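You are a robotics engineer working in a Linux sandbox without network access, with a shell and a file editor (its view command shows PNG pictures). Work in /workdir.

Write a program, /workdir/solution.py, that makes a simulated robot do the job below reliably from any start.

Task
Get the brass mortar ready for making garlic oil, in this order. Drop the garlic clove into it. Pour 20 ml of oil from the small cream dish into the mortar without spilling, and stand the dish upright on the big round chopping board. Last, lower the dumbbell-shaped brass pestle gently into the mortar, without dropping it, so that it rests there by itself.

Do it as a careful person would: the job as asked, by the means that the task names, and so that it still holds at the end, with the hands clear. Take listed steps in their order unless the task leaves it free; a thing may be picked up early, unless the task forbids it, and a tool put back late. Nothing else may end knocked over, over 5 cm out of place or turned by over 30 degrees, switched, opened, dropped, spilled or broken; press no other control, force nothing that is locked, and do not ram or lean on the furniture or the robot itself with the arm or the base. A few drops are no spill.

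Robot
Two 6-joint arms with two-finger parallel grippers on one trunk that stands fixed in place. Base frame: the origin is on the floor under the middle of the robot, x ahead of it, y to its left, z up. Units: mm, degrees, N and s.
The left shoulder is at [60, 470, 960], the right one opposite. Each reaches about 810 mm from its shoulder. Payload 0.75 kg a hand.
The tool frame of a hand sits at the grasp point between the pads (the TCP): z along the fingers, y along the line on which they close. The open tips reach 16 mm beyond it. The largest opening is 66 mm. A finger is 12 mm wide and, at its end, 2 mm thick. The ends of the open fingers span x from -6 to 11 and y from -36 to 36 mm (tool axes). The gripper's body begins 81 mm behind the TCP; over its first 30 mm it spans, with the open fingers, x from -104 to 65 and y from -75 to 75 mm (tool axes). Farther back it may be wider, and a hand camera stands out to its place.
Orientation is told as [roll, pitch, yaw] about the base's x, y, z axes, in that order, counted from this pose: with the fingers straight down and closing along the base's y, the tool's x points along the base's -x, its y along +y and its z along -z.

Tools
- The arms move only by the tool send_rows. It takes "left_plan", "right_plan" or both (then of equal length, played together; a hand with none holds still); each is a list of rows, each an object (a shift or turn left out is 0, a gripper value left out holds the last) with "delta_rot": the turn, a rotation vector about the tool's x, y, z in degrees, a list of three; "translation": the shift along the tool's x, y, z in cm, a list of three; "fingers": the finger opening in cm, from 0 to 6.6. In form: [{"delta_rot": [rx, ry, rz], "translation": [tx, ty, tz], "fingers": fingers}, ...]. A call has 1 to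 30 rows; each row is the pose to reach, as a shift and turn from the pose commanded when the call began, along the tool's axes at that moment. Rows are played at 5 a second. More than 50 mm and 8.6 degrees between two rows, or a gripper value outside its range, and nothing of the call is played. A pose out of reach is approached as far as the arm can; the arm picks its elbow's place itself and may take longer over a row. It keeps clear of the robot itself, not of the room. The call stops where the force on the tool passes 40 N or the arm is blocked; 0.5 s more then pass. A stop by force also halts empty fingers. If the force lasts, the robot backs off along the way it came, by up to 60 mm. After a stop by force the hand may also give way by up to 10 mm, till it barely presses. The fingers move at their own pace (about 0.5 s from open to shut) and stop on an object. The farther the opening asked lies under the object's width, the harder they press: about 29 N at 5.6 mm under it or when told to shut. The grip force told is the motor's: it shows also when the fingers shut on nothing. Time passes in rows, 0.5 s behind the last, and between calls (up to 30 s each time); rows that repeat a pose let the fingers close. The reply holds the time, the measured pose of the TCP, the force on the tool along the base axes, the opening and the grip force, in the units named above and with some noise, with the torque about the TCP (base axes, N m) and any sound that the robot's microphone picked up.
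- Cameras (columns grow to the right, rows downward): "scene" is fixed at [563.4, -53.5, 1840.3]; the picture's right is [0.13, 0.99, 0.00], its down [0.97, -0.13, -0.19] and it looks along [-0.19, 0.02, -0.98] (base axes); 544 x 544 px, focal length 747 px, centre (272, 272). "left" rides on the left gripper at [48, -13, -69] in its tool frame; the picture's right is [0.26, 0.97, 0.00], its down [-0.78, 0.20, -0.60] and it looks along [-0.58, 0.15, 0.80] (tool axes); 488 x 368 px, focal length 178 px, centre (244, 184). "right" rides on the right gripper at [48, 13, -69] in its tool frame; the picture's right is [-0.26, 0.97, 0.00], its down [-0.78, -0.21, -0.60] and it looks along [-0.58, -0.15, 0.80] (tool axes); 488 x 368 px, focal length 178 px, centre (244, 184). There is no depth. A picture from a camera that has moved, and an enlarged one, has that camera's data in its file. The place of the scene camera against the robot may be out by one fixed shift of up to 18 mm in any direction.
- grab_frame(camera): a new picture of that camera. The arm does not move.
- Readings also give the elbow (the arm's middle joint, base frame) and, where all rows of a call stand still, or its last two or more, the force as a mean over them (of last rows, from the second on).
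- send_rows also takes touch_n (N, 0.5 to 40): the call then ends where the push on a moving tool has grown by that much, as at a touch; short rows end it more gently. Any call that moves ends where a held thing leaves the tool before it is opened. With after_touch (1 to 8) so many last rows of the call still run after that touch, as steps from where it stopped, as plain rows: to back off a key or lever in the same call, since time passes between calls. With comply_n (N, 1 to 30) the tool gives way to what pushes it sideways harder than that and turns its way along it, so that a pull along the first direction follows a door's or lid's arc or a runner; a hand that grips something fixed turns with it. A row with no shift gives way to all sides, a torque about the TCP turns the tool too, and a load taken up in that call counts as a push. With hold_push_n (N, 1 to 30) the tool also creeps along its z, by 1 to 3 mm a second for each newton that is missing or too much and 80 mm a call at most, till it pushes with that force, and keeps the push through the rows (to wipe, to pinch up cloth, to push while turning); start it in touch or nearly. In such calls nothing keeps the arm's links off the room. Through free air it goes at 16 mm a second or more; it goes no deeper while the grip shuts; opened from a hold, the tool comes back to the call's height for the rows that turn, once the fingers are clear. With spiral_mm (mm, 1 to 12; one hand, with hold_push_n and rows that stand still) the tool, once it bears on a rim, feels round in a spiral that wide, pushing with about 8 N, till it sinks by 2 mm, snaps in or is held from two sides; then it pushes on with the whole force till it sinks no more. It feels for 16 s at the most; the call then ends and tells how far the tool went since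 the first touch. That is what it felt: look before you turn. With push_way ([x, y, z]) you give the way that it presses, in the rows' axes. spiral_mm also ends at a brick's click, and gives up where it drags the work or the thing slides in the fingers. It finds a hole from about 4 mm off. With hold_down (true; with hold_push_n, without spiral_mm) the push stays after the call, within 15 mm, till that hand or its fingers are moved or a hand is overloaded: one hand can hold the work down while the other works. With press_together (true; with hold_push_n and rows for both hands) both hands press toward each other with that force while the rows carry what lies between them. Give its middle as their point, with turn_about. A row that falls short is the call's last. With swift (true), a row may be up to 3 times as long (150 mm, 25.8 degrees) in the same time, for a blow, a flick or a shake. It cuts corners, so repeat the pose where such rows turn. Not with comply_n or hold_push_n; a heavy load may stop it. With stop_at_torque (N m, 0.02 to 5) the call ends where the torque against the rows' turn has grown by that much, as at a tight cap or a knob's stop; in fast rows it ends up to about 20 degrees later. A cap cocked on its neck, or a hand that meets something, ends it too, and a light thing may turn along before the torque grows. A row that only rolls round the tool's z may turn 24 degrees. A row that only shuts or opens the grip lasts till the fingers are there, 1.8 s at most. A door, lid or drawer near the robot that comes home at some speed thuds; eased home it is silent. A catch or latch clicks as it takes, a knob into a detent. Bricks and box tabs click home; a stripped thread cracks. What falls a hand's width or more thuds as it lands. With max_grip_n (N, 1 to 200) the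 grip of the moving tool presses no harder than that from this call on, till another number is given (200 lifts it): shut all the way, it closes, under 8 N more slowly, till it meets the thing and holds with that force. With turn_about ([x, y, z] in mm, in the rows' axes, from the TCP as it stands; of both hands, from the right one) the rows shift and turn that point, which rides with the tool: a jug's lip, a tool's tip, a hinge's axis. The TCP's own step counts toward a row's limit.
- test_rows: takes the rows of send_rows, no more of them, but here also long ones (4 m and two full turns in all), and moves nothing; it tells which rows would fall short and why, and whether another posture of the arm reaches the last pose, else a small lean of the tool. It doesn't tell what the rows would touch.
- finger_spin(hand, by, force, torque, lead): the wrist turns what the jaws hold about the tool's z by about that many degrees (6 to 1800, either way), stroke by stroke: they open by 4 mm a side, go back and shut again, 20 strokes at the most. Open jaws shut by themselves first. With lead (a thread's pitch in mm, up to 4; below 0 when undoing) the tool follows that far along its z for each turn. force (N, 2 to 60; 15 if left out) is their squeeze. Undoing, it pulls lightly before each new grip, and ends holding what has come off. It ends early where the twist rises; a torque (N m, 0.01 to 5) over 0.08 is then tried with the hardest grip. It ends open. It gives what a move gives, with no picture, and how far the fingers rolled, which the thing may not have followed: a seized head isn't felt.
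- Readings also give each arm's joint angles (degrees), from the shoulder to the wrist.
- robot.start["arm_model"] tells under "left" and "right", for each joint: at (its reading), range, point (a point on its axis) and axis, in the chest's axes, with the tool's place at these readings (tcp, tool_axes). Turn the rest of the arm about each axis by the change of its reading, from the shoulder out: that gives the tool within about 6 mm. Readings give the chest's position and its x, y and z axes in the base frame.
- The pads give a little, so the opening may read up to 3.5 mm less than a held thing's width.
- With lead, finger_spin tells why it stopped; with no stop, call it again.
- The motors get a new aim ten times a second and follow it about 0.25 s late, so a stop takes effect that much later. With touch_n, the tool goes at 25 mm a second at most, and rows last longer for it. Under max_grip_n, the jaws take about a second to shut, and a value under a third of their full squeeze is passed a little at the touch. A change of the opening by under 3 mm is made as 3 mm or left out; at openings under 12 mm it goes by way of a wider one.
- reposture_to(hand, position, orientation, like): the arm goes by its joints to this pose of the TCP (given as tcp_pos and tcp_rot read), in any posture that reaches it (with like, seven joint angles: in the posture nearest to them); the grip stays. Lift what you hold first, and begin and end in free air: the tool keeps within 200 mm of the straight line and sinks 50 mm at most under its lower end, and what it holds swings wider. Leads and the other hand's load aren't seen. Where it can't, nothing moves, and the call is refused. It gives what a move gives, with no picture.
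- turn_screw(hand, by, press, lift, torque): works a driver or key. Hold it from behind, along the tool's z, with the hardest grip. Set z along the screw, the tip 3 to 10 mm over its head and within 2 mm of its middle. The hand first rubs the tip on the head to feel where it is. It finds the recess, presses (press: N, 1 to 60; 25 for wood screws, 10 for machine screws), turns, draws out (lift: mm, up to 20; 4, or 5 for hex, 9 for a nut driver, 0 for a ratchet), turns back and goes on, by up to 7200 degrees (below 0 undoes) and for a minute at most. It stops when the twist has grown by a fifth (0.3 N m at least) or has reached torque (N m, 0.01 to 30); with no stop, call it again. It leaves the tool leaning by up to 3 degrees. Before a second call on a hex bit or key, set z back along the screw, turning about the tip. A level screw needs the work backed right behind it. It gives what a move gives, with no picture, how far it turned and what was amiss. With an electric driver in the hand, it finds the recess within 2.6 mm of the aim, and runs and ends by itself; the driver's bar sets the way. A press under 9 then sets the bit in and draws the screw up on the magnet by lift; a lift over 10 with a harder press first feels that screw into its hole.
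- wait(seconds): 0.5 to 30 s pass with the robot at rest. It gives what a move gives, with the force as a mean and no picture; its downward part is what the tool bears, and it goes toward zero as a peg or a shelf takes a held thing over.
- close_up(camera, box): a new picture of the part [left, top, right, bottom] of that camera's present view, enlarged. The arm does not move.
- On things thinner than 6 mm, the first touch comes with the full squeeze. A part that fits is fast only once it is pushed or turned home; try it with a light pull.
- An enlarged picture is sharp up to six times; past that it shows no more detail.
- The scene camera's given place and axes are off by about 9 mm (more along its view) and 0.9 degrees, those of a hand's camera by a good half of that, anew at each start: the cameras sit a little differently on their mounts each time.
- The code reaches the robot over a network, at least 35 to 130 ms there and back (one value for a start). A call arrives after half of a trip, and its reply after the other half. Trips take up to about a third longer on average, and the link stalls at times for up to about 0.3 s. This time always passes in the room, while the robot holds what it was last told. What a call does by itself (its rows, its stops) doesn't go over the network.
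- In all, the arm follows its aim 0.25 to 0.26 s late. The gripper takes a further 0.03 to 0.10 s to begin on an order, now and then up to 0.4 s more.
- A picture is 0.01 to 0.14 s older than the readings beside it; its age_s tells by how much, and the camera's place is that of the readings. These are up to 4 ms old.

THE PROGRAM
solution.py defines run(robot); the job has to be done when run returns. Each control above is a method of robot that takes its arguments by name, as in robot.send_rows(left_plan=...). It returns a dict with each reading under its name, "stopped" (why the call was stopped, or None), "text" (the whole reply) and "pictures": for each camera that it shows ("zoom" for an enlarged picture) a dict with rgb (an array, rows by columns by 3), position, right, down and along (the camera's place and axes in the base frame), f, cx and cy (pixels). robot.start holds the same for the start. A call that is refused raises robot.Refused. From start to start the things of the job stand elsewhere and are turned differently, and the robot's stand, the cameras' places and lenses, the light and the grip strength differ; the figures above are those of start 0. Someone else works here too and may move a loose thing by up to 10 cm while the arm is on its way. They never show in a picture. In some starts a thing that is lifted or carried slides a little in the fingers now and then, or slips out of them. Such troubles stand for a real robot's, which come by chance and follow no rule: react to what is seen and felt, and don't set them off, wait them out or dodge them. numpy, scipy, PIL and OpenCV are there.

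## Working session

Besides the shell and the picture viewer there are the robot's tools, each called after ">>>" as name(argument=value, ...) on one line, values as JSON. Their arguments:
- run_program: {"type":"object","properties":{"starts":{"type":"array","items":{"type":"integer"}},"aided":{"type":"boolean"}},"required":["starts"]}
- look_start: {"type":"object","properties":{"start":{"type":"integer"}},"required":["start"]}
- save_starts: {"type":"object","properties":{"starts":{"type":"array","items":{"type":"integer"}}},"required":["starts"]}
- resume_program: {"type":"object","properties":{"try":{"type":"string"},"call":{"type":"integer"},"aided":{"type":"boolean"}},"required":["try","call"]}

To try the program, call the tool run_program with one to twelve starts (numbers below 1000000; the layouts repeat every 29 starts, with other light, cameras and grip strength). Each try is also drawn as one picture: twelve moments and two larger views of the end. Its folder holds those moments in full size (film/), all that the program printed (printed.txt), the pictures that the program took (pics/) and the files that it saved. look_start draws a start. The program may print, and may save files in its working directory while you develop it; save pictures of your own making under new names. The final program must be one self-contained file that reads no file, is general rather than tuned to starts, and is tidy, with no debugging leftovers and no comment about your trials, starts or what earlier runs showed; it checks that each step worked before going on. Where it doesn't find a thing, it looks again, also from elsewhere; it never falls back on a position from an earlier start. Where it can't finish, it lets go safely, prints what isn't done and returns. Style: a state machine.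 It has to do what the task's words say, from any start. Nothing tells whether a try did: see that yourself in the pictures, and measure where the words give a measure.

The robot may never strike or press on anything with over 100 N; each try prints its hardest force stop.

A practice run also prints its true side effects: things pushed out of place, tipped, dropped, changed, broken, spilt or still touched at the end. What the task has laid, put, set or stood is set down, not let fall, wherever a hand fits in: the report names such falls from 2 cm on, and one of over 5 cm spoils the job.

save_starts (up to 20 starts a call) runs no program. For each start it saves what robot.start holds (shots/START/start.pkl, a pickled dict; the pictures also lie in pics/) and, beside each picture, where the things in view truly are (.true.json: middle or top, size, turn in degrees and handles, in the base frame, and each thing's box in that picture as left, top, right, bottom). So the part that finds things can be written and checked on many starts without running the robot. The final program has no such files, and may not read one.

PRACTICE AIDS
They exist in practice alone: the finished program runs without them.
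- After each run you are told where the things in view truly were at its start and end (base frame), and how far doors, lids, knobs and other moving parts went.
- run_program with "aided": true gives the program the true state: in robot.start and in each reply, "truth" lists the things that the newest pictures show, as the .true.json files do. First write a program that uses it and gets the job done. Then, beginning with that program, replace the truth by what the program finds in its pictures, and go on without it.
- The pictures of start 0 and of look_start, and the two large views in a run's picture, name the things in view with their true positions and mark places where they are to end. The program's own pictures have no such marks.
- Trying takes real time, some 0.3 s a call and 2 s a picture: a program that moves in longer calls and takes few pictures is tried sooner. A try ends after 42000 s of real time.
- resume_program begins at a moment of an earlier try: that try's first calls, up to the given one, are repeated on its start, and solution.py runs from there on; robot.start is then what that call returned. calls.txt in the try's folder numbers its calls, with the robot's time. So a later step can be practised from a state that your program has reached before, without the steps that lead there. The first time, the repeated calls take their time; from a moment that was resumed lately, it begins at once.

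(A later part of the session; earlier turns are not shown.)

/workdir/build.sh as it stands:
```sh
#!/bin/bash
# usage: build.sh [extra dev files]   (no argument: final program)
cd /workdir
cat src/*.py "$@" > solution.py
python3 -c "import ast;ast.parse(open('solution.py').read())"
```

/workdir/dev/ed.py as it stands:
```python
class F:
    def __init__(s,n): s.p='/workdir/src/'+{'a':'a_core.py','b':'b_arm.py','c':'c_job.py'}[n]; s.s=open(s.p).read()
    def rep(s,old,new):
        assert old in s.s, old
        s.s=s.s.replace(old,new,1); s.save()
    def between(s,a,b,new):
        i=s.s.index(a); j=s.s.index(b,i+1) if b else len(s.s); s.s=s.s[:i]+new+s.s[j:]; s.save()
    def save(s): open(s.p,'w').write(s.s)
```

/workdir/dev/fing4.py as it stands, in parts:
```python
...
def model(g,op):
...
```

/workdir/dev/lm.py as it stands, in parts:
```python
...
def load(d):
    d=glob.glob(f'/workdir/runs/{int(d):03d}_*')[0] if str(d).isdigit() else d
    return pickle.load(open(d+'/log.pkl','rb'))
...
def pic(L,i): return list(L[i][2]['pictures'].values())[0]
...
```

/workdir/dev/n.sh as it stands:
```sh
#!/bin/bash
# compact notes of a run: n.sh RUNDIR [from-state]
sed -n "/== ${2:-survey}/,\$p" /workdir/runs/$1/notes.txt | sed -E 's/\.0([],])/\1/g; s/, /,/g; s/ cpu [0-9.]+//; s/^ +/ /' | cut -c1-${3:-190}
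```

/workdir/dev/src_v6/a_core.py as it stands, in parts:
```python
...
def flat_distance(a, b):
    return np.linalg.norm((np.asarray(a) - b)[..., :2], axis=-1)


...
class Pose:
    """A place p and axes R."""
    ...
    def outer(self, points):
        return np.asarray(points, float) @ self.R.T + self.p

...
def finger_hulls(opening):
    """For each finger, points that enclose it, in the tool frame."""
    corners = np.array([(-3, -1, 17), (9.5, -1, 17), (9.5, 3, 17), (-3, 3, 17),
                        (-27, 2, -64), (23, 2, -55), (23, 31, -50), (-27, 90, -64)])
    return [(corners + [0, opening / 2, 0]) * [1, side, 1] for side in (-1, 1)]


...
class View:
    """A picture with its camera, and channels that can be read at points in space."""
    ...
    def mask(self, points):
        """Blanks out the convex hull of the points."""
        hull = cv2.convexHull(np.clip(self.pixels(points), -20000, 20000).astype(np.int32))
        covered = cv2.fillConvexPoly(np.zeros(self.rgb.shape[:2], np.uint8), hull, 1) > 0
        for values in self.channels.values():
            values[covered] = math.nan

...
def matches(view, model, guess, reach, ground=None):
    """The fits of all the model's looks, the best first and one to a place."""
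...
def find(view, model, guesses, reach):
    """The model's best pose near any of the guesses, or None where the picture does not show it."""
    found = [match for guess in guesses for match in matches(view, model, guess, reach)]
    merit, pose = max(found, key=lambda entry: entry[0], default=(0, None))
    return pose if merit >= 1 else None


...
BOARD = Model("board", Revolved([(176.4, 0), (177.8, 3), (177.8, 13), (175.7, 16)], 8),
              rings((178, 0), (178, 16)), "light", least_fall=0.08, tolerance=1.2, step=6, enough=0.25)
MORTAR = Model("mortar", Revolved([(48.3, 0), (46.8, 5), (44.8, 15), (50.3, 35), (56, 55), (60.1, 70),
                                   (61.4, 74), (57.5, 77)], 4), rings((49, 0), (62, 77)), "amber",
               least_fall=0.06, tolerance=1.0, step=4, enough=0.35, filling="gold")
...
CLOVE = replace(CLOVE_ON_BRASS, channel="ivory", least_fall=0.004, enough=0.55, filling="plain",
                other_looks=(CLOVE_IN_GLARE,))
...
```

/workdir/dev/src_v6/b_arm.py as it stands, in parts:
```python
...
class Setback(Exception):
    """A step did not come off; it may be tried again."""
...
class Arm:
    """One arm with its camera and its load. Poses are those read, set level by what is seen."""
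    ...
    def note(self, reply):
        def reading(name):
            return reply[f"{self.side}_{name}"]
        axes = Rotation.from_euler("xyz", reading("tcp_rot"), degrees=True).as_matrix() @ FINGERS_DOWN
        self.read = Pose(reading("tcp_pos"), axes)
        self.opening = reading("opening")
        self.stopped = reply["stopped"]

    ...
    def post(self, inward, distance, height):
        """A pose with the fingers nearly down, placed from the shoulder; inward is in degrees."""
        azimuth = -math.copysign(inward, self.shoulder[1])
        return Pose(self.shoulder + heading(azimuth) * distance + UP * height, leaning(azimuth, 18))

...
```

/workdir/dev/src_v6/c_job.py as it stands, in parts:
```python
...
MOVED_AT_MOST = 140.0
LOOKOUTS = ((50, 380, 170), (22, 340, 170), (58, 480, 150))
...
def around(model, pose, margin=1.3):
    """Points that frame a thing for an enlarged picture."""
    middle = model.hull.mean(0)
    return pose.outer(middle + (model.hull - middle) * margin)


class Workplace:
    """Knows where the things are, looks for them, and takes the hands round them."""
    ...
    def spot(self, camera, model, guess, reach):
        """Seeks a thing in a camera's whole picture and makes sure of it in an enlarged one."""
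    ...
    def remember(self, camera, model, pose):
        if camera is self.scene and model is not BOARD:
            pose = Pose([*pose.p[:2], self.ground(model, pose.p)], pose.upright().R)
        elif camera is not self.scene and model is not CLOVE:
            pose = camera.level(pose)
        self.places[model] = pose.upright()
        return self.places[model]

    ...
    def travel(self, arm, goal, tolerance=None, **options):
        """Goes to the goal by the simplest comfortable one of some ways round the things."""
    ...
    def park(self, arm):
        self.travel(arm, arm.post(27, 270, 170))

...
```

View /workdir/dev/m.png

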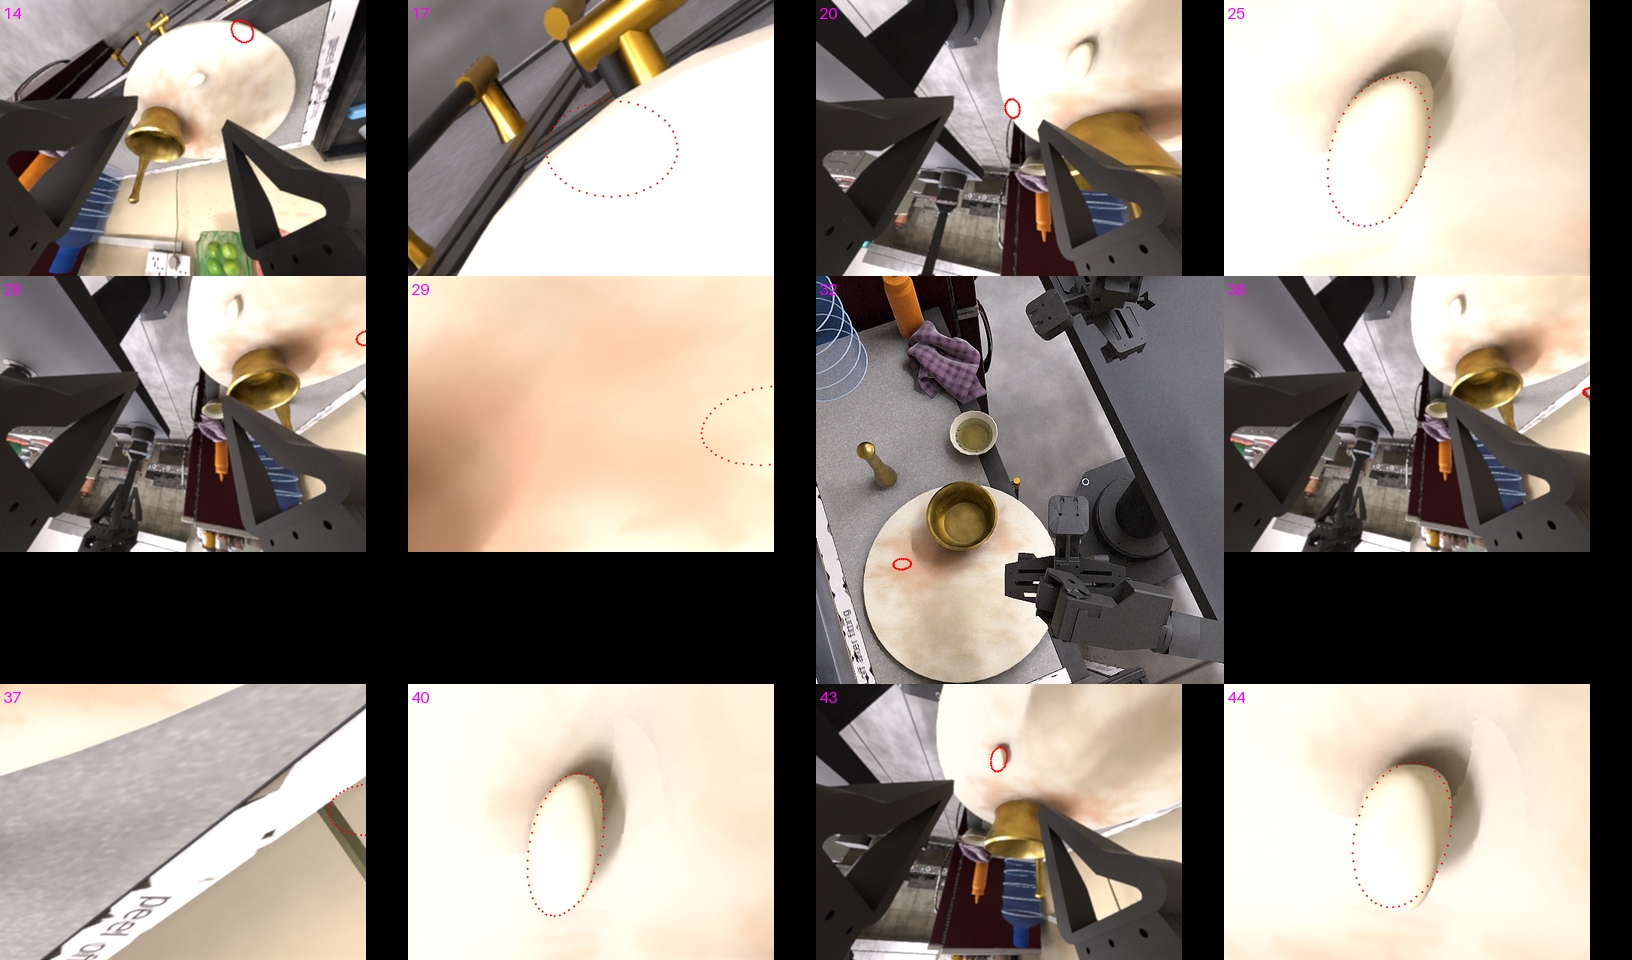

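```bash
cd /workdir/dev; python3 - <<'E'
from ed import F
a=F('a')
a.rep('''    def read(self, channel, points):''','''    def frames(self, points):
        pixels = self.pixels(points)
        return np.all((pixels > 0) & (pixels < self.size))

    def read(self, channel, points):''')
c=F('c')
c.between("    def spot(self, camera, model, guess, reach):","    def remember(self",'''    def spot(self, camera, model, guess, reach):
        """Seeks a thing in a camera's whole picture and makes sure of it in an enlarged one."""
        rough = [guess]
        if reach > 15:
            view, ground = camera.view(), None if model is BOARD else partial(self.free_ground, model)
            rough = [pose for merit, pose in matches(view, model, guess, reach, ground)
                     if merit > 0.33 and (model is not CLOVE or view.frames(pose.outer(model.hull)))]
        sure = (find(camera.view(around(model, pose)), model, [pose], 12) for pose in rough[:3])
        return next(filter(None, sure), None)

''')
c.between("        for lookout in (None, *LOOKOUTS):","        raise Setback(f\"the {model.name} is nowhere",'''        for reach, lookout in itertools.product(reaches, (None, *LOOKOUTS)):
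            if lookout:
                self.travel(scout, scout.post(*lookout))
            for camera in cameras or (self.scene, scout):
                pose = self.spot(camera, model, guess, reach)
                if pose:
                    self.remember(camera, model, pose)
                    if scout is not arm:
                        self.park(scout)
                    return self.places[model]
''')
c.rep("(BOARD.radius, BOARD.radius + MOVED_AT_MOST))","(BOARD.radius - 25, BOARD.radius + MOVED_AT_MOST))")
E
cat > cs1.py <<'E'
# first wide clove search of stored runs, re-run at other exposures: rank of the true clove, old and new rule
from stress import *
from lm import load,pic
import os
from multiprocessing import Pool
def one(d):
    L=load(d); M=pickle.load(open(d+'/matches.pkl','rb'))
    first=[m for m in M if m['name']=='clove' and m['reach']==178.0][0]
    last=[m for m in M if m['name']=='clove' and m['reach']==12 and m['merit']>=1 and m['i']<70][-1]
    mort=[m for m in M if m['name']=='mortar' and m['i']<first['i']][-1]['pose'][0]
    true=last['pose'][0]; board=Pose(*first['guess'])
    w=Workplace.__new__(Workplace); w.places={BOARD:board,MORTAR:Pose(mort)}
    class R: start=L[0][2]
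    arm=Arm(R,'left'); arm.note([o for n,k,o in L[:first['i']] if n=='send_rows'][-1])
    out=[]
    for gain in (0.7,1,1.25,1.5):
        p=dict(pic(L,first['i'])); p['rgb']=np.clip(np.array(p['rgb'],np.float32)*gain,0,255).astype(np.uint8)
        v=View(p)
        for h in finger_hulls(66): v.mask(arm.read.outer(h))
        v.eye,v.axes=first['eye'],first['axes']
        r=[]
        for reach,fr in ((178,False),(153,True)):
            c=[q for m,q in matches(v,CLOVE,board,reach,partial(w.free_ground,CLOVE)) if m>0.33 and (not fr or v.frames(q.outer(CLOVE.hull)))]
            k=[i for i,q in enumerate(c) if flat_distance(q.p,true)<12]
            r.append(str(k[0]) if k else '-')
        out.append('>'.join(r))
    return os.path.basename(d)+' '+'  '.join(out)
if __name__=='__main__':
    ds=[d for d in sorted(glob.glob('/workdir/runs/02[146]_*')) if os.path.exists(d+'/matches.pkl')]
    with Pool(4) as P:
        for s in P.imap(one,ds): print(s,flush=True)
E
OMP_NUM_THREADS=1 timeout 560 python3 cs1.py
```

```text
021_start11615 0>0  0>0  0>0  5>0
021_start14516 0>0  0>0  4>2  ->5
021_start17417 0>0  1>0  6>4  ->0
021_start20318 0>0  0>0  ->0  2>1
021_start23220 0>0  0>0  ->-  3>3
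021_start26121 0>0  0>0  4>4  ->2
021_start29026 0>0  0>0  1>0  7>6
021_start2911 0>0  0>0  2>2  1>1
021_start31927 ->-  ->-  4>-  ->4
021_start34828 0>0  1>0  ->0  0>0
021_start5812 0>0  0>0  0>0  0>0
021_start8714 0>0  0>0  ->2  ->1
024_start1 0>0  0>0  ->3  ->3
024_start35 0>0  0>0  ->0  4>4
024_start64 0>0  0>0  ->3  ->-
024_start93 0>0  0>0  6>4  ->1
026_start66941 0>0  ->0  ->-  ->-
```

```bash
cd /workdir; ./build.sh dev/inject.py dev/trace.py
```

```text
(no output)
```

>>> run_program(starts=[1008], aided=true)

```text
start 1008: the program ran to its end; ended at 70 s after 67 calls; force stops 0; side effects: none; picture: runs/027_start1008/film.png
truly, at the start (base frame, mm): garlic clove middle [483.0, 65.0, 874.0], turned -88.0 degrees; brass mortar middle [545.0, -55.0, 905.0], turned -90.0 degrees; oil dish middle [518.0, -211.0, 867.0], turned -168.0 degrees; chopping board middle [585.0, 35.0, 858.0], turned -90.0 degrees; pestle middle [655.0, -200.0, 934.0], turned -90.0 degrees; dish rag middle [479.0, -396.0, 868.0], its own corners [[519.0, -329.0, 854.0], [484.0, -416.0, 853.0], [414.0, -448.0, 826.0], [410.0, -304.0, 844.0]], 32% lying open; chilli squeeze bottle middle [505.0, -498.0, 955.0], turned -90.0 degrees
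truly, at the end (base frame, mm): garlic clove middle [473.0, -22.0, 874.0], turned 45.0 degrees; brass mortar middle [545.0, -55.0, 905.0], turned -90.0 degrees; oil dish middle [518.0, -211.0, 867.0], turned -168.0 degrees; chopping board middle [585.0, 35.0, 858.0], turned -90.0 degrees; pestle middle [655.0, -200.0, 934.0], turned -90.0 degrees; dish rag middle [479.0, -396.0, 868.0], its own corners [[519.0, -329.0, 854.0], [484.0, -416.0, 853.0], [414.0, -448.0, 826.0], [410.0, -304.0, 844.0]], 32% lying open; chilli squeeze bottle middle [505.0, -498.0, 955.0], turned -90.0 degrees; sink scraper middle [628.0, 346.0, 859.0], turned -88.0 degrees
truly, parts that move: cabinet drawer slides from 0 (shut) to 260 (open) mm: 0 at the start, 0 to 0 on the way, 0 at the end
scenario drop
Could not drop the clove into the mortar: the clove is not in the fingers.
Could not see the clove in the mortar: the clove is not in the mortar.
Could not pick up the clove: the left arm cannot reach there.
Could not pick up the clove: the left arm cannot reach there.
Could not pick up the clove: the left arm cannot reach there.
Could not pick up the clove: the left arm cannot reach there.
Could not pick up the clove: the left arm cannot reach there.
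Could not pick up the clove: the left arm cannot reach there.
Not done: pick up the clove; drop the clove into the mortar; see the clove in the mortar; pick up the dish; pour the oil into the mortar; stand the dish on the board; see the dish on the board; pick up the pestle; lower the pestle into the mortar; see the pestle rest in the mortar.
```

```bash
cd /workdir; ./build.sh; awk 'length>120' solution.py; grep -c "say(\|truth\|INJECT" solution.py; ./dev/n.sh 027_start1008 pick_clove 150 | sed -n '1,/== pick_dish/p' | grep -E '==|!!|clove|INJ'
```

```text
0
== pick_clove
 ? #15 clove reach 153.0 merit [1.56,0.63,0.39] [485.1,73.2,866.1] moved [-107.4,31.1,24.8] tilt 0.04
 ? #16 clove reach 12 merit [1.66] [483.5,72.3,866.4] moved [-1.6,-0.9,0.3] tilt 0.14
 ? #19 clove reach 30 merit [1.86] [481.2,65.1,865.4] moved [-2.3,-7.2,-1] tilt 0.39
 ? #20 clove reach 12 merit [1.67] [480.5,65,865.4] moved [-0.7,-0.1,-0] tilt 0.46
 ? #22 clove reach 12 merit [1.53] [482.3,59.6,864.3] moved [1.8,-5.4,-1.1] tilt 0.05
 ? #25 clove reach 12 merit [1.56] [483.1,63.1,868.5] moved [0.8,3.5,4.2] tilt 0.45
 ? #31 clove reach 12 merit [1.6] [482.6,64.6,869.2] moved [-0.5,1.4,0.6] tilt 0.04
== drop_clove
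INJECT drop clove
RELEASE clove [514.77,-5.41,1004.06] tilt 29.16
!! the clove is not in the fingers
== check_clove
 ? #40 clove reach 33 merit [0.54,0.42] [512.9,-72,884.7] moved [-25.7,-12.4,0.1] tilt 1.14
 ? #44 clove reach 33 merit [0.41,0.39,0.39] [548.2,-75.2,888] moved [-2.5,-29.6,0] tilt 1.25
!! the clove is not in the mortar
== pick_clove
 ? #45 clove reach 153.0 merit [1.59,1.43,1.01,0.87] [611.2,-26.9,865.9] moved [18.7,-69,24.5] tilt 0.03
 ? #46 clove reach 12 merit [1.11,0.1] [616,-31.8,865.9] moved [4.8,-4.9,0] tilt 0.15
!! the left arm cannot reach there
== pick_clove
 ? #47 clove reach 153.0 merit [1.47,0.88,0.81,0.55] [545.7,59.5,865.8] moved [-46.8,17.4,24.4] tilt 0.12
 ? #48 clove reach 12 merit [0.62] [542.7,50.6,865.8] moved [-3,-8.9,0] tilt 0.12
 ? #49 clove reach 12 merit [0.65,0.16] [549.5,47.5,865.7] moved [-15.2,-7.8,-0] tilt 0.1
 ? #50 clove reach 12 merit [1.1,0.12,0] [617.6,-34.2,866.1] moved [-6.1,6.4,0.1] tilt 0.08
!! the left arm cannot reach there
== pick_clove
 ? #51 clove reach 153.0 merit [1.45,0.9,0.77,0.12,0.05] [545.1,60.6,865.8] moved [-47.4,18.5,24.5] tilt 0.21
 ? #52 clove reach 12 merit [0.55,0.09] [541.2,49.7,865.8] moved [-3.9,-10.9,0] tilt 0.22
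 ? #53 clove reach 12 merit [0.66,0.19] [556.5,51.5,865.6] moved [-10.9,-5.4,-0] tilt 0.13
 ? #54 clove reach 12 merit [1.26,0.15,0] [617.1,-34.3,865.9] moved [-10.8,9.2,-0] tilt 0.09
!! the left arm cannot reach there
== pick_clove
 ? #55 clove reach 153.0 merit [1.38,1.14,1.14,0.71] [545.4,58.8,865.7] moved [-47.1,16.7,24.4] tilt 0.11
 ? #56 clove reach 12 merit [0.6] [541.1,49.7,865.7] moved [-4.2,-9.1,0] tilt 0.16
 ? #57 clove reach 12 merit [1.26,0.16,0.04,0] [615.9,-32.5,865.8] moved [-2.2,0.3,0.1] tilt 0.19
!! the left arm cannot reach there
== pick_clove
 ? #58 clove reach 153.0 merit [1.53,0.79,0.7,0.63] [546.8,58.8,865.7] moved [-45.7,16.7,24.4] tilt 0.04
 ? #59 clove reach 12 merit [0.55] [542.8,51.2,865.7] moved [-4,-7.6,0] tilt 0.05
 ? #60 clove reach 12 merit [0.97,0.17,0] [618.3,-35.7,865.9] moved [-9.8,8.6,-0] tilt 0.05
 ? #61 clove reach 12 merit [1.31,0.09] [617.5,-33.4,865.7] moved [7.1,-7.6,0] tilt 0.13
!! the left arm cannot reach there
== pick_clove
 ? #62 clove reach 153.0 merit [1.51,0.99,0.8,0.53,0.34] [546.6,59.1,865.8] moved [-45.9,17,24.4] tilt 0.1
 ? #63 clove reach 12 merit [0.54,0.05] [546.4,51.1,865.8] moved [-0.2,-8,0.1] tilt 0.1
 ? #64 clove reach 12 merit [0.5,0.22] [542.8,50.7,865.9] moved [-7.9,7.2,0] tilt 0.05
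 ? #65 clove reach 12 merit [0.99,0.61,0.13] [617.8,-33.9,865.7] moved [-8.6,7.4,0] tilt 0.21
 ? #66 clove reach 153.0 merit [1.45,0.47] [479.8,-15.2,865.6] moved [-112.7,-57.3,24.3] tilt 0.03
 ? #67 clove reach 12 merit [1.56] [481.3,-14.2,865.4] moved [1.5,1,-0.3] tilt 0.06
!! the left arm cannot reach there
```

>>> run_program(starts=[66941,80156,83122,86023,88953,91883,94813,97745,100675,103605,106535,109444])

```text
start 66941: the program ran to its end; ended at 249 s after 188 calls; force stops 0; side effects: none; picture: runs/028_start66941/film.png
truly, at the start (base frame, mm): garlic clove middle [483.0, 115.0, 874.0], turned -88.0 degrees; brass mortar middle [545.0, -5.0, 905.0], turned -90.0 degrees; oil dish middle [469.0, -166.0, 867.0], turned -92.0 degrees; chopping board middle [585.0, 85.0, 858.0], turned -90.0 degrees; pestle middle [655.0, -150.0, 934.0], turned -90.0 degrees; dish rag middle [479.0, -346.0, 868.0], its own corners [[519.0, -279.0, 854.0], [484.0, -366.0, 853.0], [414.0, -398.0, 826.0], [410.0, -254.0, 844.0]], 32% lying open
truly, at the end (base frame, mm): garlic clove middle [533.0, 15.0, 890.0], turned -13.0 degrees; brass mortar middle [545.0, -5.0, 905.0], turned -90.0 degrees; oil dish middle [468.0, 96.0, 883.0], turned -80.0 degrees; chopping board middle [585.0, 85.0, 858.0], turned -90.0 degrees; pestle middle [553.0, -18.0, 966.0], turned -76.0 degrees; chilli squeeze bottle middle [505.0, -448.0, 955.0], turned -90.0 degrees; dish rag middle [479.0, -346.0, 868.0], its own corners [[519.0, -279.0, 854.0], [484.0, -366.0, 853.0], [414.0, -398.0, 826.0], [410.0, -254.0, 844.0]], 32% lying open; water jug middle [695.0, -422.0, 1015.0], turned -90.0 degrees; freezer door middle [337.0, -765.0, 1005.0],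 turned to 0.0 degrees (shut 0.0, open 110.0)
truly, parts that move: cabinet drawer slides from 0 (shut) to 260 (open) mm: 0 at the start, 0 to 0 on the way, 0 at the end; tall cabinet door turns from 0 (shut) to 88 (open) degrees: 0 at the start, 0 to 0 on the way, 0 at the end; freezer door turns from 0 (shut) to 110 (open) degrees: 0 at the start, 0 to 0 on the way, 0 at the end
Done: the mortar holds the clove, 19.7 ml of oil and the pestle.

start 80156: the program ran to its end; ended at 225 s after 168 calls; force stops 0; side effects: none; picture: runs/028_start80156/film.png
truly, at the start (base frame, mm): garlic clove middle [433.0, 65.0, 874.0], turned -88.0 degrees; brass mortar middle [495.0, -55.0, 905.0], turned -90.0 degrees; oil dish middle [423.0, -219.0, 867.0], turned -95.0 degrees; chopping board middle [535.0, 35.0, 858.0], turned -90.0 degrees; pestle middle [605.0, -200.0, 934.0], turned -90.0 degrees; dish rag middle [429.0, -396.0, 868.0], its own corners [[469.0, -329.0, 854.0], [434.0, -416.0, 853.0], [364.0, -448.0, 826.0], [360.0, -304.0, 844.0]], 32% lying open; sink tap knob middle [673.0, 465.0, 1172.0], turned to 0.0 degrees (shut 0.0, open 120.0); chilli squeeze bottle middle [455.0, -498.0, 955.0], turned -90.0 degrees; sink colander middle [525.0, 622.0, 818.0], turned -90.0 degrees; sink scraper middle [578.0, 346.0, 859.0], turned -88.0 degrees
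truly, at the end (base frame, mm): garlic clove middle [484.0, -32.0, 890.0], turned -148.0 degrees; brass mortar middle [495.0, -55.0, 905.0], turned -90.0 degrees; oil dish middle [444.0, 93.0, 883.0], turned -93.0 degrees; chopping board middle [535.0, 35.0, 858.0], turned -90.0 degrees; pestle middle [504.0, -54.0, 966.0], turned -73.0 degrees; chilli squeeze bottle middle [455.0, -498.0, 955.0], turned -90.0 degrees; dish rag middle [429.0, -396.0, 868.0], its own corners [[469.0, -329.0, 854.0], [434.0, -416.0, 853.0], [364.0, -448.0, 826.0], [360.0, -304.0, 844.0]], 32% lying open; spice jar middle [413.0, -628.0, 1280.0], turned -118.0 degrees; water jug middle [645.0, -472.0, 1015.0], turned -90.0 degrees; storage jar middle [605.0, -635.0, 1292.0], turned -90.0 degrees
truly, parts that move: sink tap knob turns from 0 (shut) to 120 (open) degrees: 0 at the start, 0 to 0 on the way, 0 at the end; cabinet drawer slides from 0 (shut) to 260 (open) mm: 0 at the start, 0 to 0 on the way, 0 at the end; tall cabinet door turns from 0 (shut) to 88 (open) degrees: 0 at the start, 0 to 0 on the way, 0 at the end
Done: the mortar holds the clove, 18.5 ml of oil and the pestle.

start 83122: the program ran to its end; ended at 230 s after 183 calls; force stops 0; side effects: none; picture: runs/028_start83122/film.png
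truly, at the start (base frame, mm): garlic clove middle [433.0, 65.0, 874.0], turned -88.0 degrees; brass mortar middle [495.0, -55.0, 905.0], turned -90.0 degrees; oil dish middle [488.0, -223.0, 867.0], turned -105.0 degrees; chopping board middle [535.0, 35.0, 858.0], turned -90.0 degrees; pestle middle [605.0, -200.0, 934.0], turned -90.0 degrees; dish rag middle [429.0, -396.0, 868.0], its own corners [[469.0, -329.0, 854.0], [434.0, -416.0, 853.0], [364.0, -448.0, 826.0], [360.0, -304.0, 844.0]], 32% lying open; chilli squeeze bottle middle [455.0, -498.0, 955.0], turned -90.0 degrees
truly, at the end (base frame, mm): garlic clove middle [522.0, -58.0, 891.0], turned -145.0 degrees; brass mortar middle [495.0, -55.0, 905.0], turned -90.0 degrees; oil dish middle [455.0, 80.0, 883.0], turned -97.0 degrees; chopping board middle [535.0, 35.0, 858.0], turned -90.0 degrees; pestle middle [491.0, -54.0, 966.0], turned -72.0 degrees; chilli squeeze bottle middle [455.0, -498.0, 955.0], turned -90.0 degrees; dish rag middle [429.0, -396.0, 868.0], its own corners [[469.0, -329.0, 854.0], [434.0, -416.0, 853.0], [364.0, -448.0, 826.0], [360.0, -304.0, 844.0]], 32% lying open; water jug middle [645.0, -472.0, 1015.0], turned -90.0 degrees; storage jar middle [605.0, -635.0, 1292.0], turned -90.0 degrees
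truly, parts that move: cabinet drawer slides from 0 (shut) to 260 (open) mm: 0 at the start, 0 to 0 on the way, 0 at the end; tall cabinet door turns from 0 (shut) to 88 (open) degrees: 0 at the start, 0 to 0 on the way, 0 at the end; sink tap knob turns from 0 (shut) to 120 (open) degrees: 0 at the start, 0 to 0 on the way, 0 at the end
Done: the mortar holds the clove, 19.5 ml of oil and the pestle.

start 86023: the program ran to its end; ended at 266 s after 185 calls; force stops 0; side effects: none; picture: runs/028_start86023/film.png
truly, at the start (base frame, mm): garlic clove middle [483.0, 115.0, 874.0], turned -88.0 degrees; brass mortar middle [545.0, -5.0, 905.0], turned -90.0 degrees; oil dish middle [469.0, -166.0, 867.0], turned -92.0 degrees; chopping board middle [585.0, 85.0, 858.0], turned -90.0 degrees; pestle middle [655.0, -150.0, 934.0], turned -90.0 degrees; dish rag middle [479.0, -346.0, 868.0], its own corners [[519.0, -279.0, 854.0], [484.0, -366.0, 853.0], [414.0, -398.0, 826.0], [410.0, -254.0, 844.0]], 32% lying open
truly, at the end (base frame, mm): garlic clove middle [553.0, -30.0, 891.0], turned -122.0 degrees; brass mortar middle [545.0, -5.0, 905.0], turned -90.0 degrees; oil dish middle [471.0, 105.0, 883.0], turned -70.0 degrees; chopping board middle [585.0, 85.0, 858.0], turned -90.0 degrees; pestle middle [546.0, 2.0, 966.0], turned -74.0 degrees; chilli squeeze bottle middle [505.0, -448.0, 955.0], turned -90.0 degrees; dish rag middle [479.0, -346.0, 868.0], its own corners [[519.0, -279.0, 854.0], [484.0, -366.0, 853.0], [414.0, -398.0, 826.0], [410.0, -254.0, 844.0]], 32% lying open; spice jar middle [463.0, -578.0, 1280.0], turned -118.0 degrees; water jug middle [695.0, -422.0, 1015.0], turned -90.0 degrees;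 freezer door middle [337.0, -765.0, 1005.0], turned to 0.0 degrees (shut 0.0, open 110.0)
truly, parts that move: cabinet drawer slides from 0 (shut) to 260 (open) mm: 0 at the start, 0 to 0 on the way, 0 at the end; tall cabinet door turns from 0 (shut) to 88 (open) degrees: 0 at the start, 0 to 0 on the way, 0 at the end; freezer door turns from 0 (shut) to 110 (open) degrees: 0 at the start, 0 to 0 on the way, 0 at the end
Done: the mortar holds the clove, 20.4 ml of oil and the pestle.

start 88953: the program ran to its end; ended at 243 s after 180 calls; force stops 0; side effects: none; picture: runs/028_start88953/film.png
truly, at the start (base frame, mm): garlic clove middle [483.0, 115.0, 874.0], turned -88.0 degrees; brass mortar middle [545.0, -5.0, 905.0], turned -90.0 degrees; oil dish middle [503.0, -169.0, 867.0], turned 5.0 degrees; chopping board middle [585.0, 85.0, 858.0], turned -90.0 degrees; pestle middle [655.0, -150.0, 934.0], turned -90.0 degrees; dish rag middle [479.0, -346.0, 868.0], its own corners [[519.0, -279.0, 854.0], [484.0, -366.0, 853.0], [414.0, -398.0, 826.0], [410.0, -254.0, 844.0]], 32% lying open
truly, at the end (base frame, mm): garlic clove middle [534.0, -26.0, 890.0], turned 132.0 degrees; brass mortar middle [545.0, -5.0, 905.0], turned -90.0 degrees; oil dish middle [465.0, 93.0, 883.0], turned 16.0 degrees; chopping board middle [585.0, 85.0, 858.0], turned -90.0 degrees; pestle middle [552.0, 3.0, 966.0], turned -74.0 degrees; chilli squeeze bottle middle [505.0, -448.0, 955.0], turned -90.0 degrees; spice jar middle [463.0, -578.0, 1280.0], turned -118.0 degrees; dish rag middle [479.0, -346.0, 868.0], its own corners [[519.0, -279.0, 854.0], [484.0, -366.0, 853.0], [414.0, -398.0, 826.0], [410.0, -254.0, 844.0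]], 32% lying open; spice jar lid middle [463.0, -578.0, 1327.0], turned -118.0 degrees; spice jar lid middle [442.0, -640.0, 1323.0], turned -132.0 degrees; water jug middle [695.0, -422.0, 1015.0], turned -90.0 degrees; freezer door middle [337.0, -765.0, 1005.0], turned to 0.0 degrees (shut 0.0, open 110.0); sink scraper middle [628.0, 396.0, 859.0], turned -88.0 degrees
truly, parts that move: cabinet drawer slides from 0 (shut) to 260 (open) mm: 0 at the start, 0 to 0 on the way, 0 at the end; tall cabinet door turns from 0 (shut) to 88 (open) degrees: 0 at the start, 0 to 0 on the way, 0 at the end; freezer door turns from 0 (shut) to 110 (open) degrees: 0 at the start, 0 to 0 on the way, 0 at the end
Done: the mortar holds the clove, 20.7 ml of oil and the pestle.

start 91883: the program ran to its end; ended at 243 s after 180 calls; force stops 0; side effects: none; picture: runs/028_start91883/film.png
truly, at the start (base frame, mm): garlic clove middle [483.0, 115.0, 874.0], turned -88.0 degrees; brass mortar middle [545.0, -5.0, 905.0], turned -90.0 degrees; oil dish middle [619.0, -251.0, 867.0], turned -19.0 degrees; chopping board middle [585.0, 85.0, 858.0], turned -90.0 degrees; pestle middle [655.0, -150.0, 934.0], turned -90.0 degrees; dish rag middle [479.0, -346.0, 868.0], its own corners [[519.0, -279.0, 854.0], [484.0, -366.0, 853.0], [414.0, -398.0, 826.0], [410.0, -254.0, 844.0]], 32% lying open; chilli squeeze bottle middle [505.0, -448.0, 955.0], turned -90.0 degrees
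truly, at the end (base frame, mm): garlic clove middle [523.0, -14.0, 890.0], turned 131.0 degrees; brass mortar middle [545.0, -5.0, 905.0], turned -90.0 degrees; oil dish middle [458.0, 96.0, 883.0], turned 29.0 degrees; chopping board middle [585.0, 85.0, 858.0], turned -90.0 degrees; pestle middle [563.0, -5.0, 966.0], turned -71.0 degrees; chilli squeeze bottle middle [505.0, -448.0, 955.0], turned -90.0 degrees; dish rag middle [479.0, -346.0, 868.0], its own corners [[519.0, -279.0, 854.0], [484.0, -366.0, 853.0], [414.0, -398.0, 826.0], [410.0, -254.0, 844.0]], 32% lying open; water jug middle [695.0, -422.0, 1015.0], turned -90.0 degrees; freezer door middle [337.0, -765.0, 1005.0], turned to 0.0 degrees (shut 0.0, open 110.0)
truly, parts that move: cabinet drawer slides from 0 (shut) to 260 (open) mm: 0 at the start, 0 to 0 on the way, 0 at the end; tall cabinet door turns from 0 (shut) to 88 (open) degrees: 0 at the start, 0 to 0 on the way, 0 at the end; freezer door turns from 0 (shut) to 110 (open) degrees: 0 at the start, 0 to 0 on the way, 0 at the end
Done: the mortar holds the clove, 21.3 ml of oil and the pestle.

start 94813: the program ran to its end; ended at 236 s after 183 calls; force stops 0; side effects: none; picture: runs/028_start94813/film.png
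truly, at the start (base frame, mm): garlic clove middle [433.0, 65.0, 874.0], turned -88.0 degrees; brass mortar middle [495.0, -55.0, 905.0], turned -90.0 degrees; oil dish middle [580.0, -289.0, 867.0], turned -171.0 degrees; chopping board middle [535.0, 35.0, 858.0], turned -90.0 degrees; pestle middle [605.0, -200.0, 934.0], turned -90.0 degrees; sink tap knob middle [673.0, 465.0, 1172.0], turned to 0.0 degrees (shut 0.0, open 120.0); dish rag middle [429.0, -396.0, 868.0], its own corners [[469.0, -329.0, 854.0], [434.0, -416.0, 853.0], [364.0, -448.0, 826.0], [360.0, -304.0, 844.0]], 32% lying open; sink colander middle [525.0, 622.0, 818.0], turned -90.0 degrees; sink scraper middle [578.0, 346.0, 859.0], turned -88.0 degrees
truly, at the end (base frame, mm): garlic clove middle [483.0, -78.0, 891.0], turned -172.0 degrees; brass mortar middle [495.0, -55.0, 905.0], turned -90.0 degrees; oil dish middle [444.0, 77.0, 883.0], turned -130.0 degrees; chopping board middle [535.0, 35.0, 858.0], turned -90.0 degrees; pestle middle [507.0, -44.0, 966.0], turned -73.0 degrees; chilli squeeze bottle middle [455.0, -498.0, 955.0], turned -90.0 degrees; dish rag middle [429.0, -396.0, 868.0], its own corners [[469.0, -329.0, 854.0], [434.0, -416.0, 853.0], [364.0, -448.0, 826.0], [360.0, -304.0, 844.0]], 32% lying open; sink scraper middle [578.0, 346.0, 859.0], turned -88.0 degrees; water jug middle [645.0, -472.0, 1015.0], turned -90.0 degrees; storage jar middle [605.0, -635.0, 1292.0], turned -90.0 degrees
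truly, parts that move: sink tap knob turns from 0 (shut) to 120 (open) degrees: 0 at the start, 0 to 0 on the way, 0 at the end; cabinet drawer slides from 0 (shut) to 260 (open) mm: 0 at the start, 0 to 0 on the way, 0 at the end; tall cabinet door turns from 0 (shut) to 88 (open) degrees: 0 at the start, 0 to 0 on the way, 0 at the end
Done: the mortar holds the clove, 19.1 ml of oil and the pestle.

start 97745: the program ran to its end; ended at 247 s after 180 calls; force stops 0; side effects: none; picture: runs/028_start97745/film.png
truly, at the start (base frame, mm): garlic clove middle [483.0, 65.0, 874.0], turned -88.0 degrees; brass mortar middle [545.0, -55.0, 905.0], turned -90.0 degrees; oil dish middle [547.0, -238.0, 867.0], turned 85.0 degrees; chopping board middle [585.0, 35.0, 858.0], turned -90.0 degrees; pestle middle [655.0, -200.0, 934.0], turned -90.0 degrees; dish rag middle [479.0, -396.0, 868.0], its own corners [[519.0, -329.0, 854.0], [484.0, -416.0, 853.0], [414.0, -448.0, 826.0], [410.0, -304.0, 844.0]], 32% lying open; chilli squeeze bottle middle [505.0, -498.0, 955.0], turned -90.0 degrees
truly, at the end (base frame, mm): garlic clove middle [539.0, -69.0, 890.0], turned -34.0 degrees; brass mortar middle [545.0, -55.0, 905.0], turned -90.0 degrees; oil dish middle [492.0, 74.0, 883.0], turned 98.0 degrees; chopping board middle [585.0, 35.0, 858.0], turned -90.0 degrees; pestle middle [557.0, -46.0, 966.0], turned -74.0 degrees; chilli squeeze bottle middle [505.0, -498.0, 955.0], turned -90.0 degrees; dish rag middle [479.0, -396.0, 868.0], its own corners [[519.0, -329.0, 854.0], [484.0, -416.0, 853.0], [414.0, -448.0, 826.0], [410.0, -304.0, 844.0]], 32% lying open; spice jar middle [463.0, -628.0, 1280.0], turned -118.0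 degrees; spice jar middle [515.0, -596.0, 1278.0], turned -115.0 degrees; spice jar lid middle [463.0, -628.0, 1327.0], turned -118.0 degrees; spice jar lid middle [515.0, -596.0, 1323.0], turned -115.0 degrees; water jug middle [695.0, -472.0, 1015.0], turned -90.0 degrees
truly, parts that move: cabinet drawer slides from 0 (shut) to 260 (open) mm: 0 at the start, 0 to 0 on the way, 0 at the end; tall cabinet door turns from 0 (shut) to 88 (open) degrees: 0 at the start, 0 to 0 on the way, 0 at the end
Done: the mortar holds the clove, 21.2 ml of oil and the pestle.

start 100675: the program ran to its end; ended at 228 s after 176 calls; force stops 0; side effects: none; picture: runs/028_start100675/film.png
truly, at the start (base frame, mm): garlic clove middle [433.0, 65.0, 874.0], turned -88.0 degrees; brass mortar middle [495.0, -55.0, 905.0], turned -90.0 degrees; oil dish middle [508.0, -228.0, 867.0], turned 72.0 degrees; chopping board middle [535.0, 35.0, 858.0], turned -90.0 degrees; pestle middle [605.0, -200.0, 934.0], turned -90.0 degrees; sink tap knob middle [673.0, 465.0, 1172.0], turned to 0.0 degrees (shut 0.0, open 120.0); dish rag middle [429.0, -396.0, 868.0], its own corners [[469.0, -329.0, 854.0], [434.0, -416.0, 853.0], [364.0, -448.0, 826.0], [360.0, -304.0, 844.0]], 32% lying open; sink colander middle [525.0, 622.0, 818.0], turned -90.0 degrees
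truly, at the end (base frame, mm): garlic clove middle [511.0, -39.0, 890.0], turned -58.0 degrees; brass mortar middle [495.0, -55.0, 905.0], turned -90.0 degrees; oil dish middle [440.0, 80.0, 883.0], turned 82.0 degrees; chopping board middle [535.0, 35.0, 858.0], turned -90.0 degrees; pestle middle [490.0, -61.0, 966.0], turned -73.0 degrees; chilli squeeze bottle middle [455.0, -498.0, 955.0], turned -90.0 degrees; dish rag middle [429.0, -396.0, 868.0], its own corners [[469.0, -329.0, 854.0], [434.0, -416.0, 853.0], [364.0, -448.0, 826.0], [360.0, -304.0, 844.0]], 32% lying open; spice jar middle [413.0, -628.0, 1280.0], turned -118.0 degrees; water jug middle [645.0, -472.0, 1015.0], turned -90.0 degrees
truly, parts that move: sink tap knob turns from 0 (shut) to 120 (open) degrees: 0 at the start, 0 to 0 on the way, 0 at the end; cabinet drawer slides from 0 (shut) to 260 (open) mm: 0 at the start, 0 to 0 on the way, 0 at the end; tall cabinet door turns from 0 (shut) to 88 (open) degrees: 0 at the start, 0 to 0 on the way, 0 at the end
Done: the mortar holds the clove, 20.2 ml of oil and the pestle.

start 103605: the program ran to its end; ended at 283 s after 211 calls; force stops 0; side effects: none; picture: runs/028_start103605/film.png
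truly, at the start (base frame, mm): garlic clove middle [483.0, 115.0, 874.0], turned -88.0 degrees; brass mortar middle [545.0, -5.0, 905.0], turned -90.0 degrees; oil dish middle [563.0, -174.0, 867.0], turned -11.0 degrees; chopping board middle [585.0, 85.0, 858.0], turned -90.0 degrees; pestle middle [655.0, -150.0, 934.0], turned -90.0 degrees; dish rag middle [479.0, -346.0, 868.0], its own corners [[519.0, -279.0, 854.0], [484.0, -366.0, 853.0], [414.0, -398.0, 826.0], [410.0, -254.0, 844.0]], 32% lying open; chilli squeeze bottle middle [505.0, -448.0, 955.0], turned -90.0 degrees
truly, at the end (base frame, mm): garlic clove middle [573.0, -8.0, 891.0], turned -98.0 degrees; brass mortar middle [545.0, -5.0, 905.0], turned -90.0 degrees; oil dish middle [454.0, 99.0, 883.0], turned 28.0 degrees; chopping board middle [585.0, 85.0, 858.0], turned -90.0 degrees; pestle middle [538.0, 9.0, 966.0], turned -74.0 degrees; chilli squeeze bottle middle [505.0, -448.0, 955.0], turned -90.0 degrees; spice jar middle [463.0, -578.0, 1280.0], turned -118.0 degrees; dish rag middle [479.0, -346.0, 868.0], its own corners [[519.0, -279.0, 854.0], [484.0, -366.0, 853.0], [414.0, -398.0, 826.0], [410.0, -254.0, 844.0]], 32% lying open; spice jar middle [515.0, -546.0, 1278.0], turned -115.0 degrees; spice jar lid middle [463.0, -578.0, 1327.0], turned -118.0 degrees; water jug middle [695.0, -422.0, 1015.0], turned -90.0 degrees; freezer door middle [337.0, -765.0, 1005.0], turned to 0.0 degrees (shut 0.0, open 110.0)
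truly, parts that move: cabinet drawer slides from 0 (shut) to 260 (open) mm: 0 at the start, 0 to 0 on the way, 0 at the end; tall cabinet door turns from 0 (shut) to 88 (open) degrees: 0 at the start, 0 to 0 on the way, 0 at the end; freezer door turns from 0 (shut) to 110 (open) degrees: 0 at the start, 0 to 0 on the way, 0 at the end
Done: the mortar holds the clove, 21.2 ml of oil and the pestle.

start 106535: the program ran to its end; ended at 238 s after 181 calls; force stops 0; side effects: none; picture: runs/028_start106535/film.png
truly, at the start (base frame, mm): garlic clove middle [483.0, 115.0, 874.0], turned -88.0 degrees; brass mortar middle [545.0, -5.0, 905.0], turned -90.0 degrees; oil dish middle [513.0, -165.0, 867.0], turned -170.0 degrees; chopping board middle [585.0, 85.0, 858.0], turned -90.0 degrees; pestle middle [655.0, -150.0, 934.0], turned -90.0 degrees; dish rag middle [479.0, -346.0, 868.0], its own corners [[519.0, -279.0, 854.0], [484.0, -366.0, 853.0], [414.0, -398.0, 826.0], [410.0, -254.0, 844.0]], 32% lying open
truly, at the end (base frame, mm): garlic clove middle [564.0, 4.0, 890.0], turned 95.0 degrees; brass mortar middle [545.0, -5.0, 905.0], turned -90.0 degrees; oil dish middle [464.0, 98.0, 883.0], turned -124.0 degrees; chopping board middle [585.0, 85.0, 858.0], turned -90.0 degrees; pestle middle [535.0, 3.0, 966.0], turned -74.0 degrees; chilli squeeze bottle middle [505.0, -448.0, 955.0], turned -90.0 degrees; dish rag middle [479.0, -346.0, 868.0], its own corners [[519.0, -279.0, 854.0], [484.0, -366.0, 853.0], [414.0, -398.0, 826.0], [410.0, -254.0, 844.0]], 32% lying open; water jug middle [695.0, -422.0, 1015.0], turned -90.0 degrees; freezer door middle [337.0, -765.0, 1005.0], turned to 0.0 degrees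 (shut 0.0, open 110.0)
truly, parts that move: cabinet drawer slides from 0 (shut) to 260 (open) mm: 0 at the start, 0 to 0 on the way, 0 at the end; tall cabinet door turns from 0 (shut) to 88 (open) degrees: 0 at the start, 0 to 0 on the way, 0 at the end; freezer door turns from 0 (shut) to 110 (open) degrees: 0 at the start, 0 to 0 on the way, 0 at the end
Done: the mortar holds the clove, 20.2 ml of oil and the pestle.

start 109444: the program ran to its end; ended at 271 s after 201 calls; force stops 0; side effects: none; picture: runs/028_start109444/film.png
truly, at the start (base frame, mm): garlic clove middle [483.0, 115.0, 874.0], turned -88.0 degrees; brass mortar middle [545.0, -5.0, 905.0], turned -90.0 degrees; oil dish middle [549.0, -171.0, 867.0], turned 97.0 degrees; chopping board middle [585.0, 85.0, 858.0], turned -90.0 degrees; pestle middle [655.0, -150.0, 934.0], turned -90.0 degrees; dish rag middle [479.0, -346.0, 868.0], its own corners [[519.0, -279.0, 854.0], [484.0, -366.0, 853.0], [414.0, -398.0, 826.0], [410.0, -254.0, 844.0]], 32% lying open
truly, at the end (base frame, mm): garlic clove middle [530.0, -6.0, 890.0], turned -51.0 degrees; brass mortar middle [545.0, -5.0, 905.0], turned -90.0 degrees; oil dish middle [460.0, 103.0, 883.0], turned 132.0 degrees; chopping board middle [585.0, 85.0, 858.0], turned -90.0 degrees; pestle middle [560.0, -1.0, 966.0], turned -75.0 degrees; chilli squeeze bottle middle [505.0, -448.0, 955.0], turned -90.0 degrees; spice jar middle [463.0, -578.0, 1280.0], turned -118.0 degrees; dish rag middle [479.0, -346.0, 868.0], its own corners [[519.0, -279.0, 854.0], [484.0, -366.0, 853.0], [414.0, -398.0, 826.0], [410.0, -254.0, 844.0]], 32% lying open; water jug middle [695.0, -422.0, 1015.0],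 turned -90.0 degrees; freezer door middle [337.0, -765.0, 1005.0], turned to 0.0 degrees (shut 0.0, open 110.0); sink scraper middle [628.0, 396.0, 859.0], turned -88.0 degrees
truly, parts that move: cabinet drawer slides from 0 (shut) to 260 (open) mm: 0 at the start, 0 to 0 on the way, 0 at the end; tall cabinet door turns from 0 (shut) to 88 (open) degrees: 0 at the start, 0 to 0 on the way, 0 at the end; freezer door turns from 0 (shut) to 110 (open) degrees: 0 at the start, 0 to 0 on the way, 0 at the end
Done: the mortar holds the clove, 19.9 ml of oil and the pestle.
```

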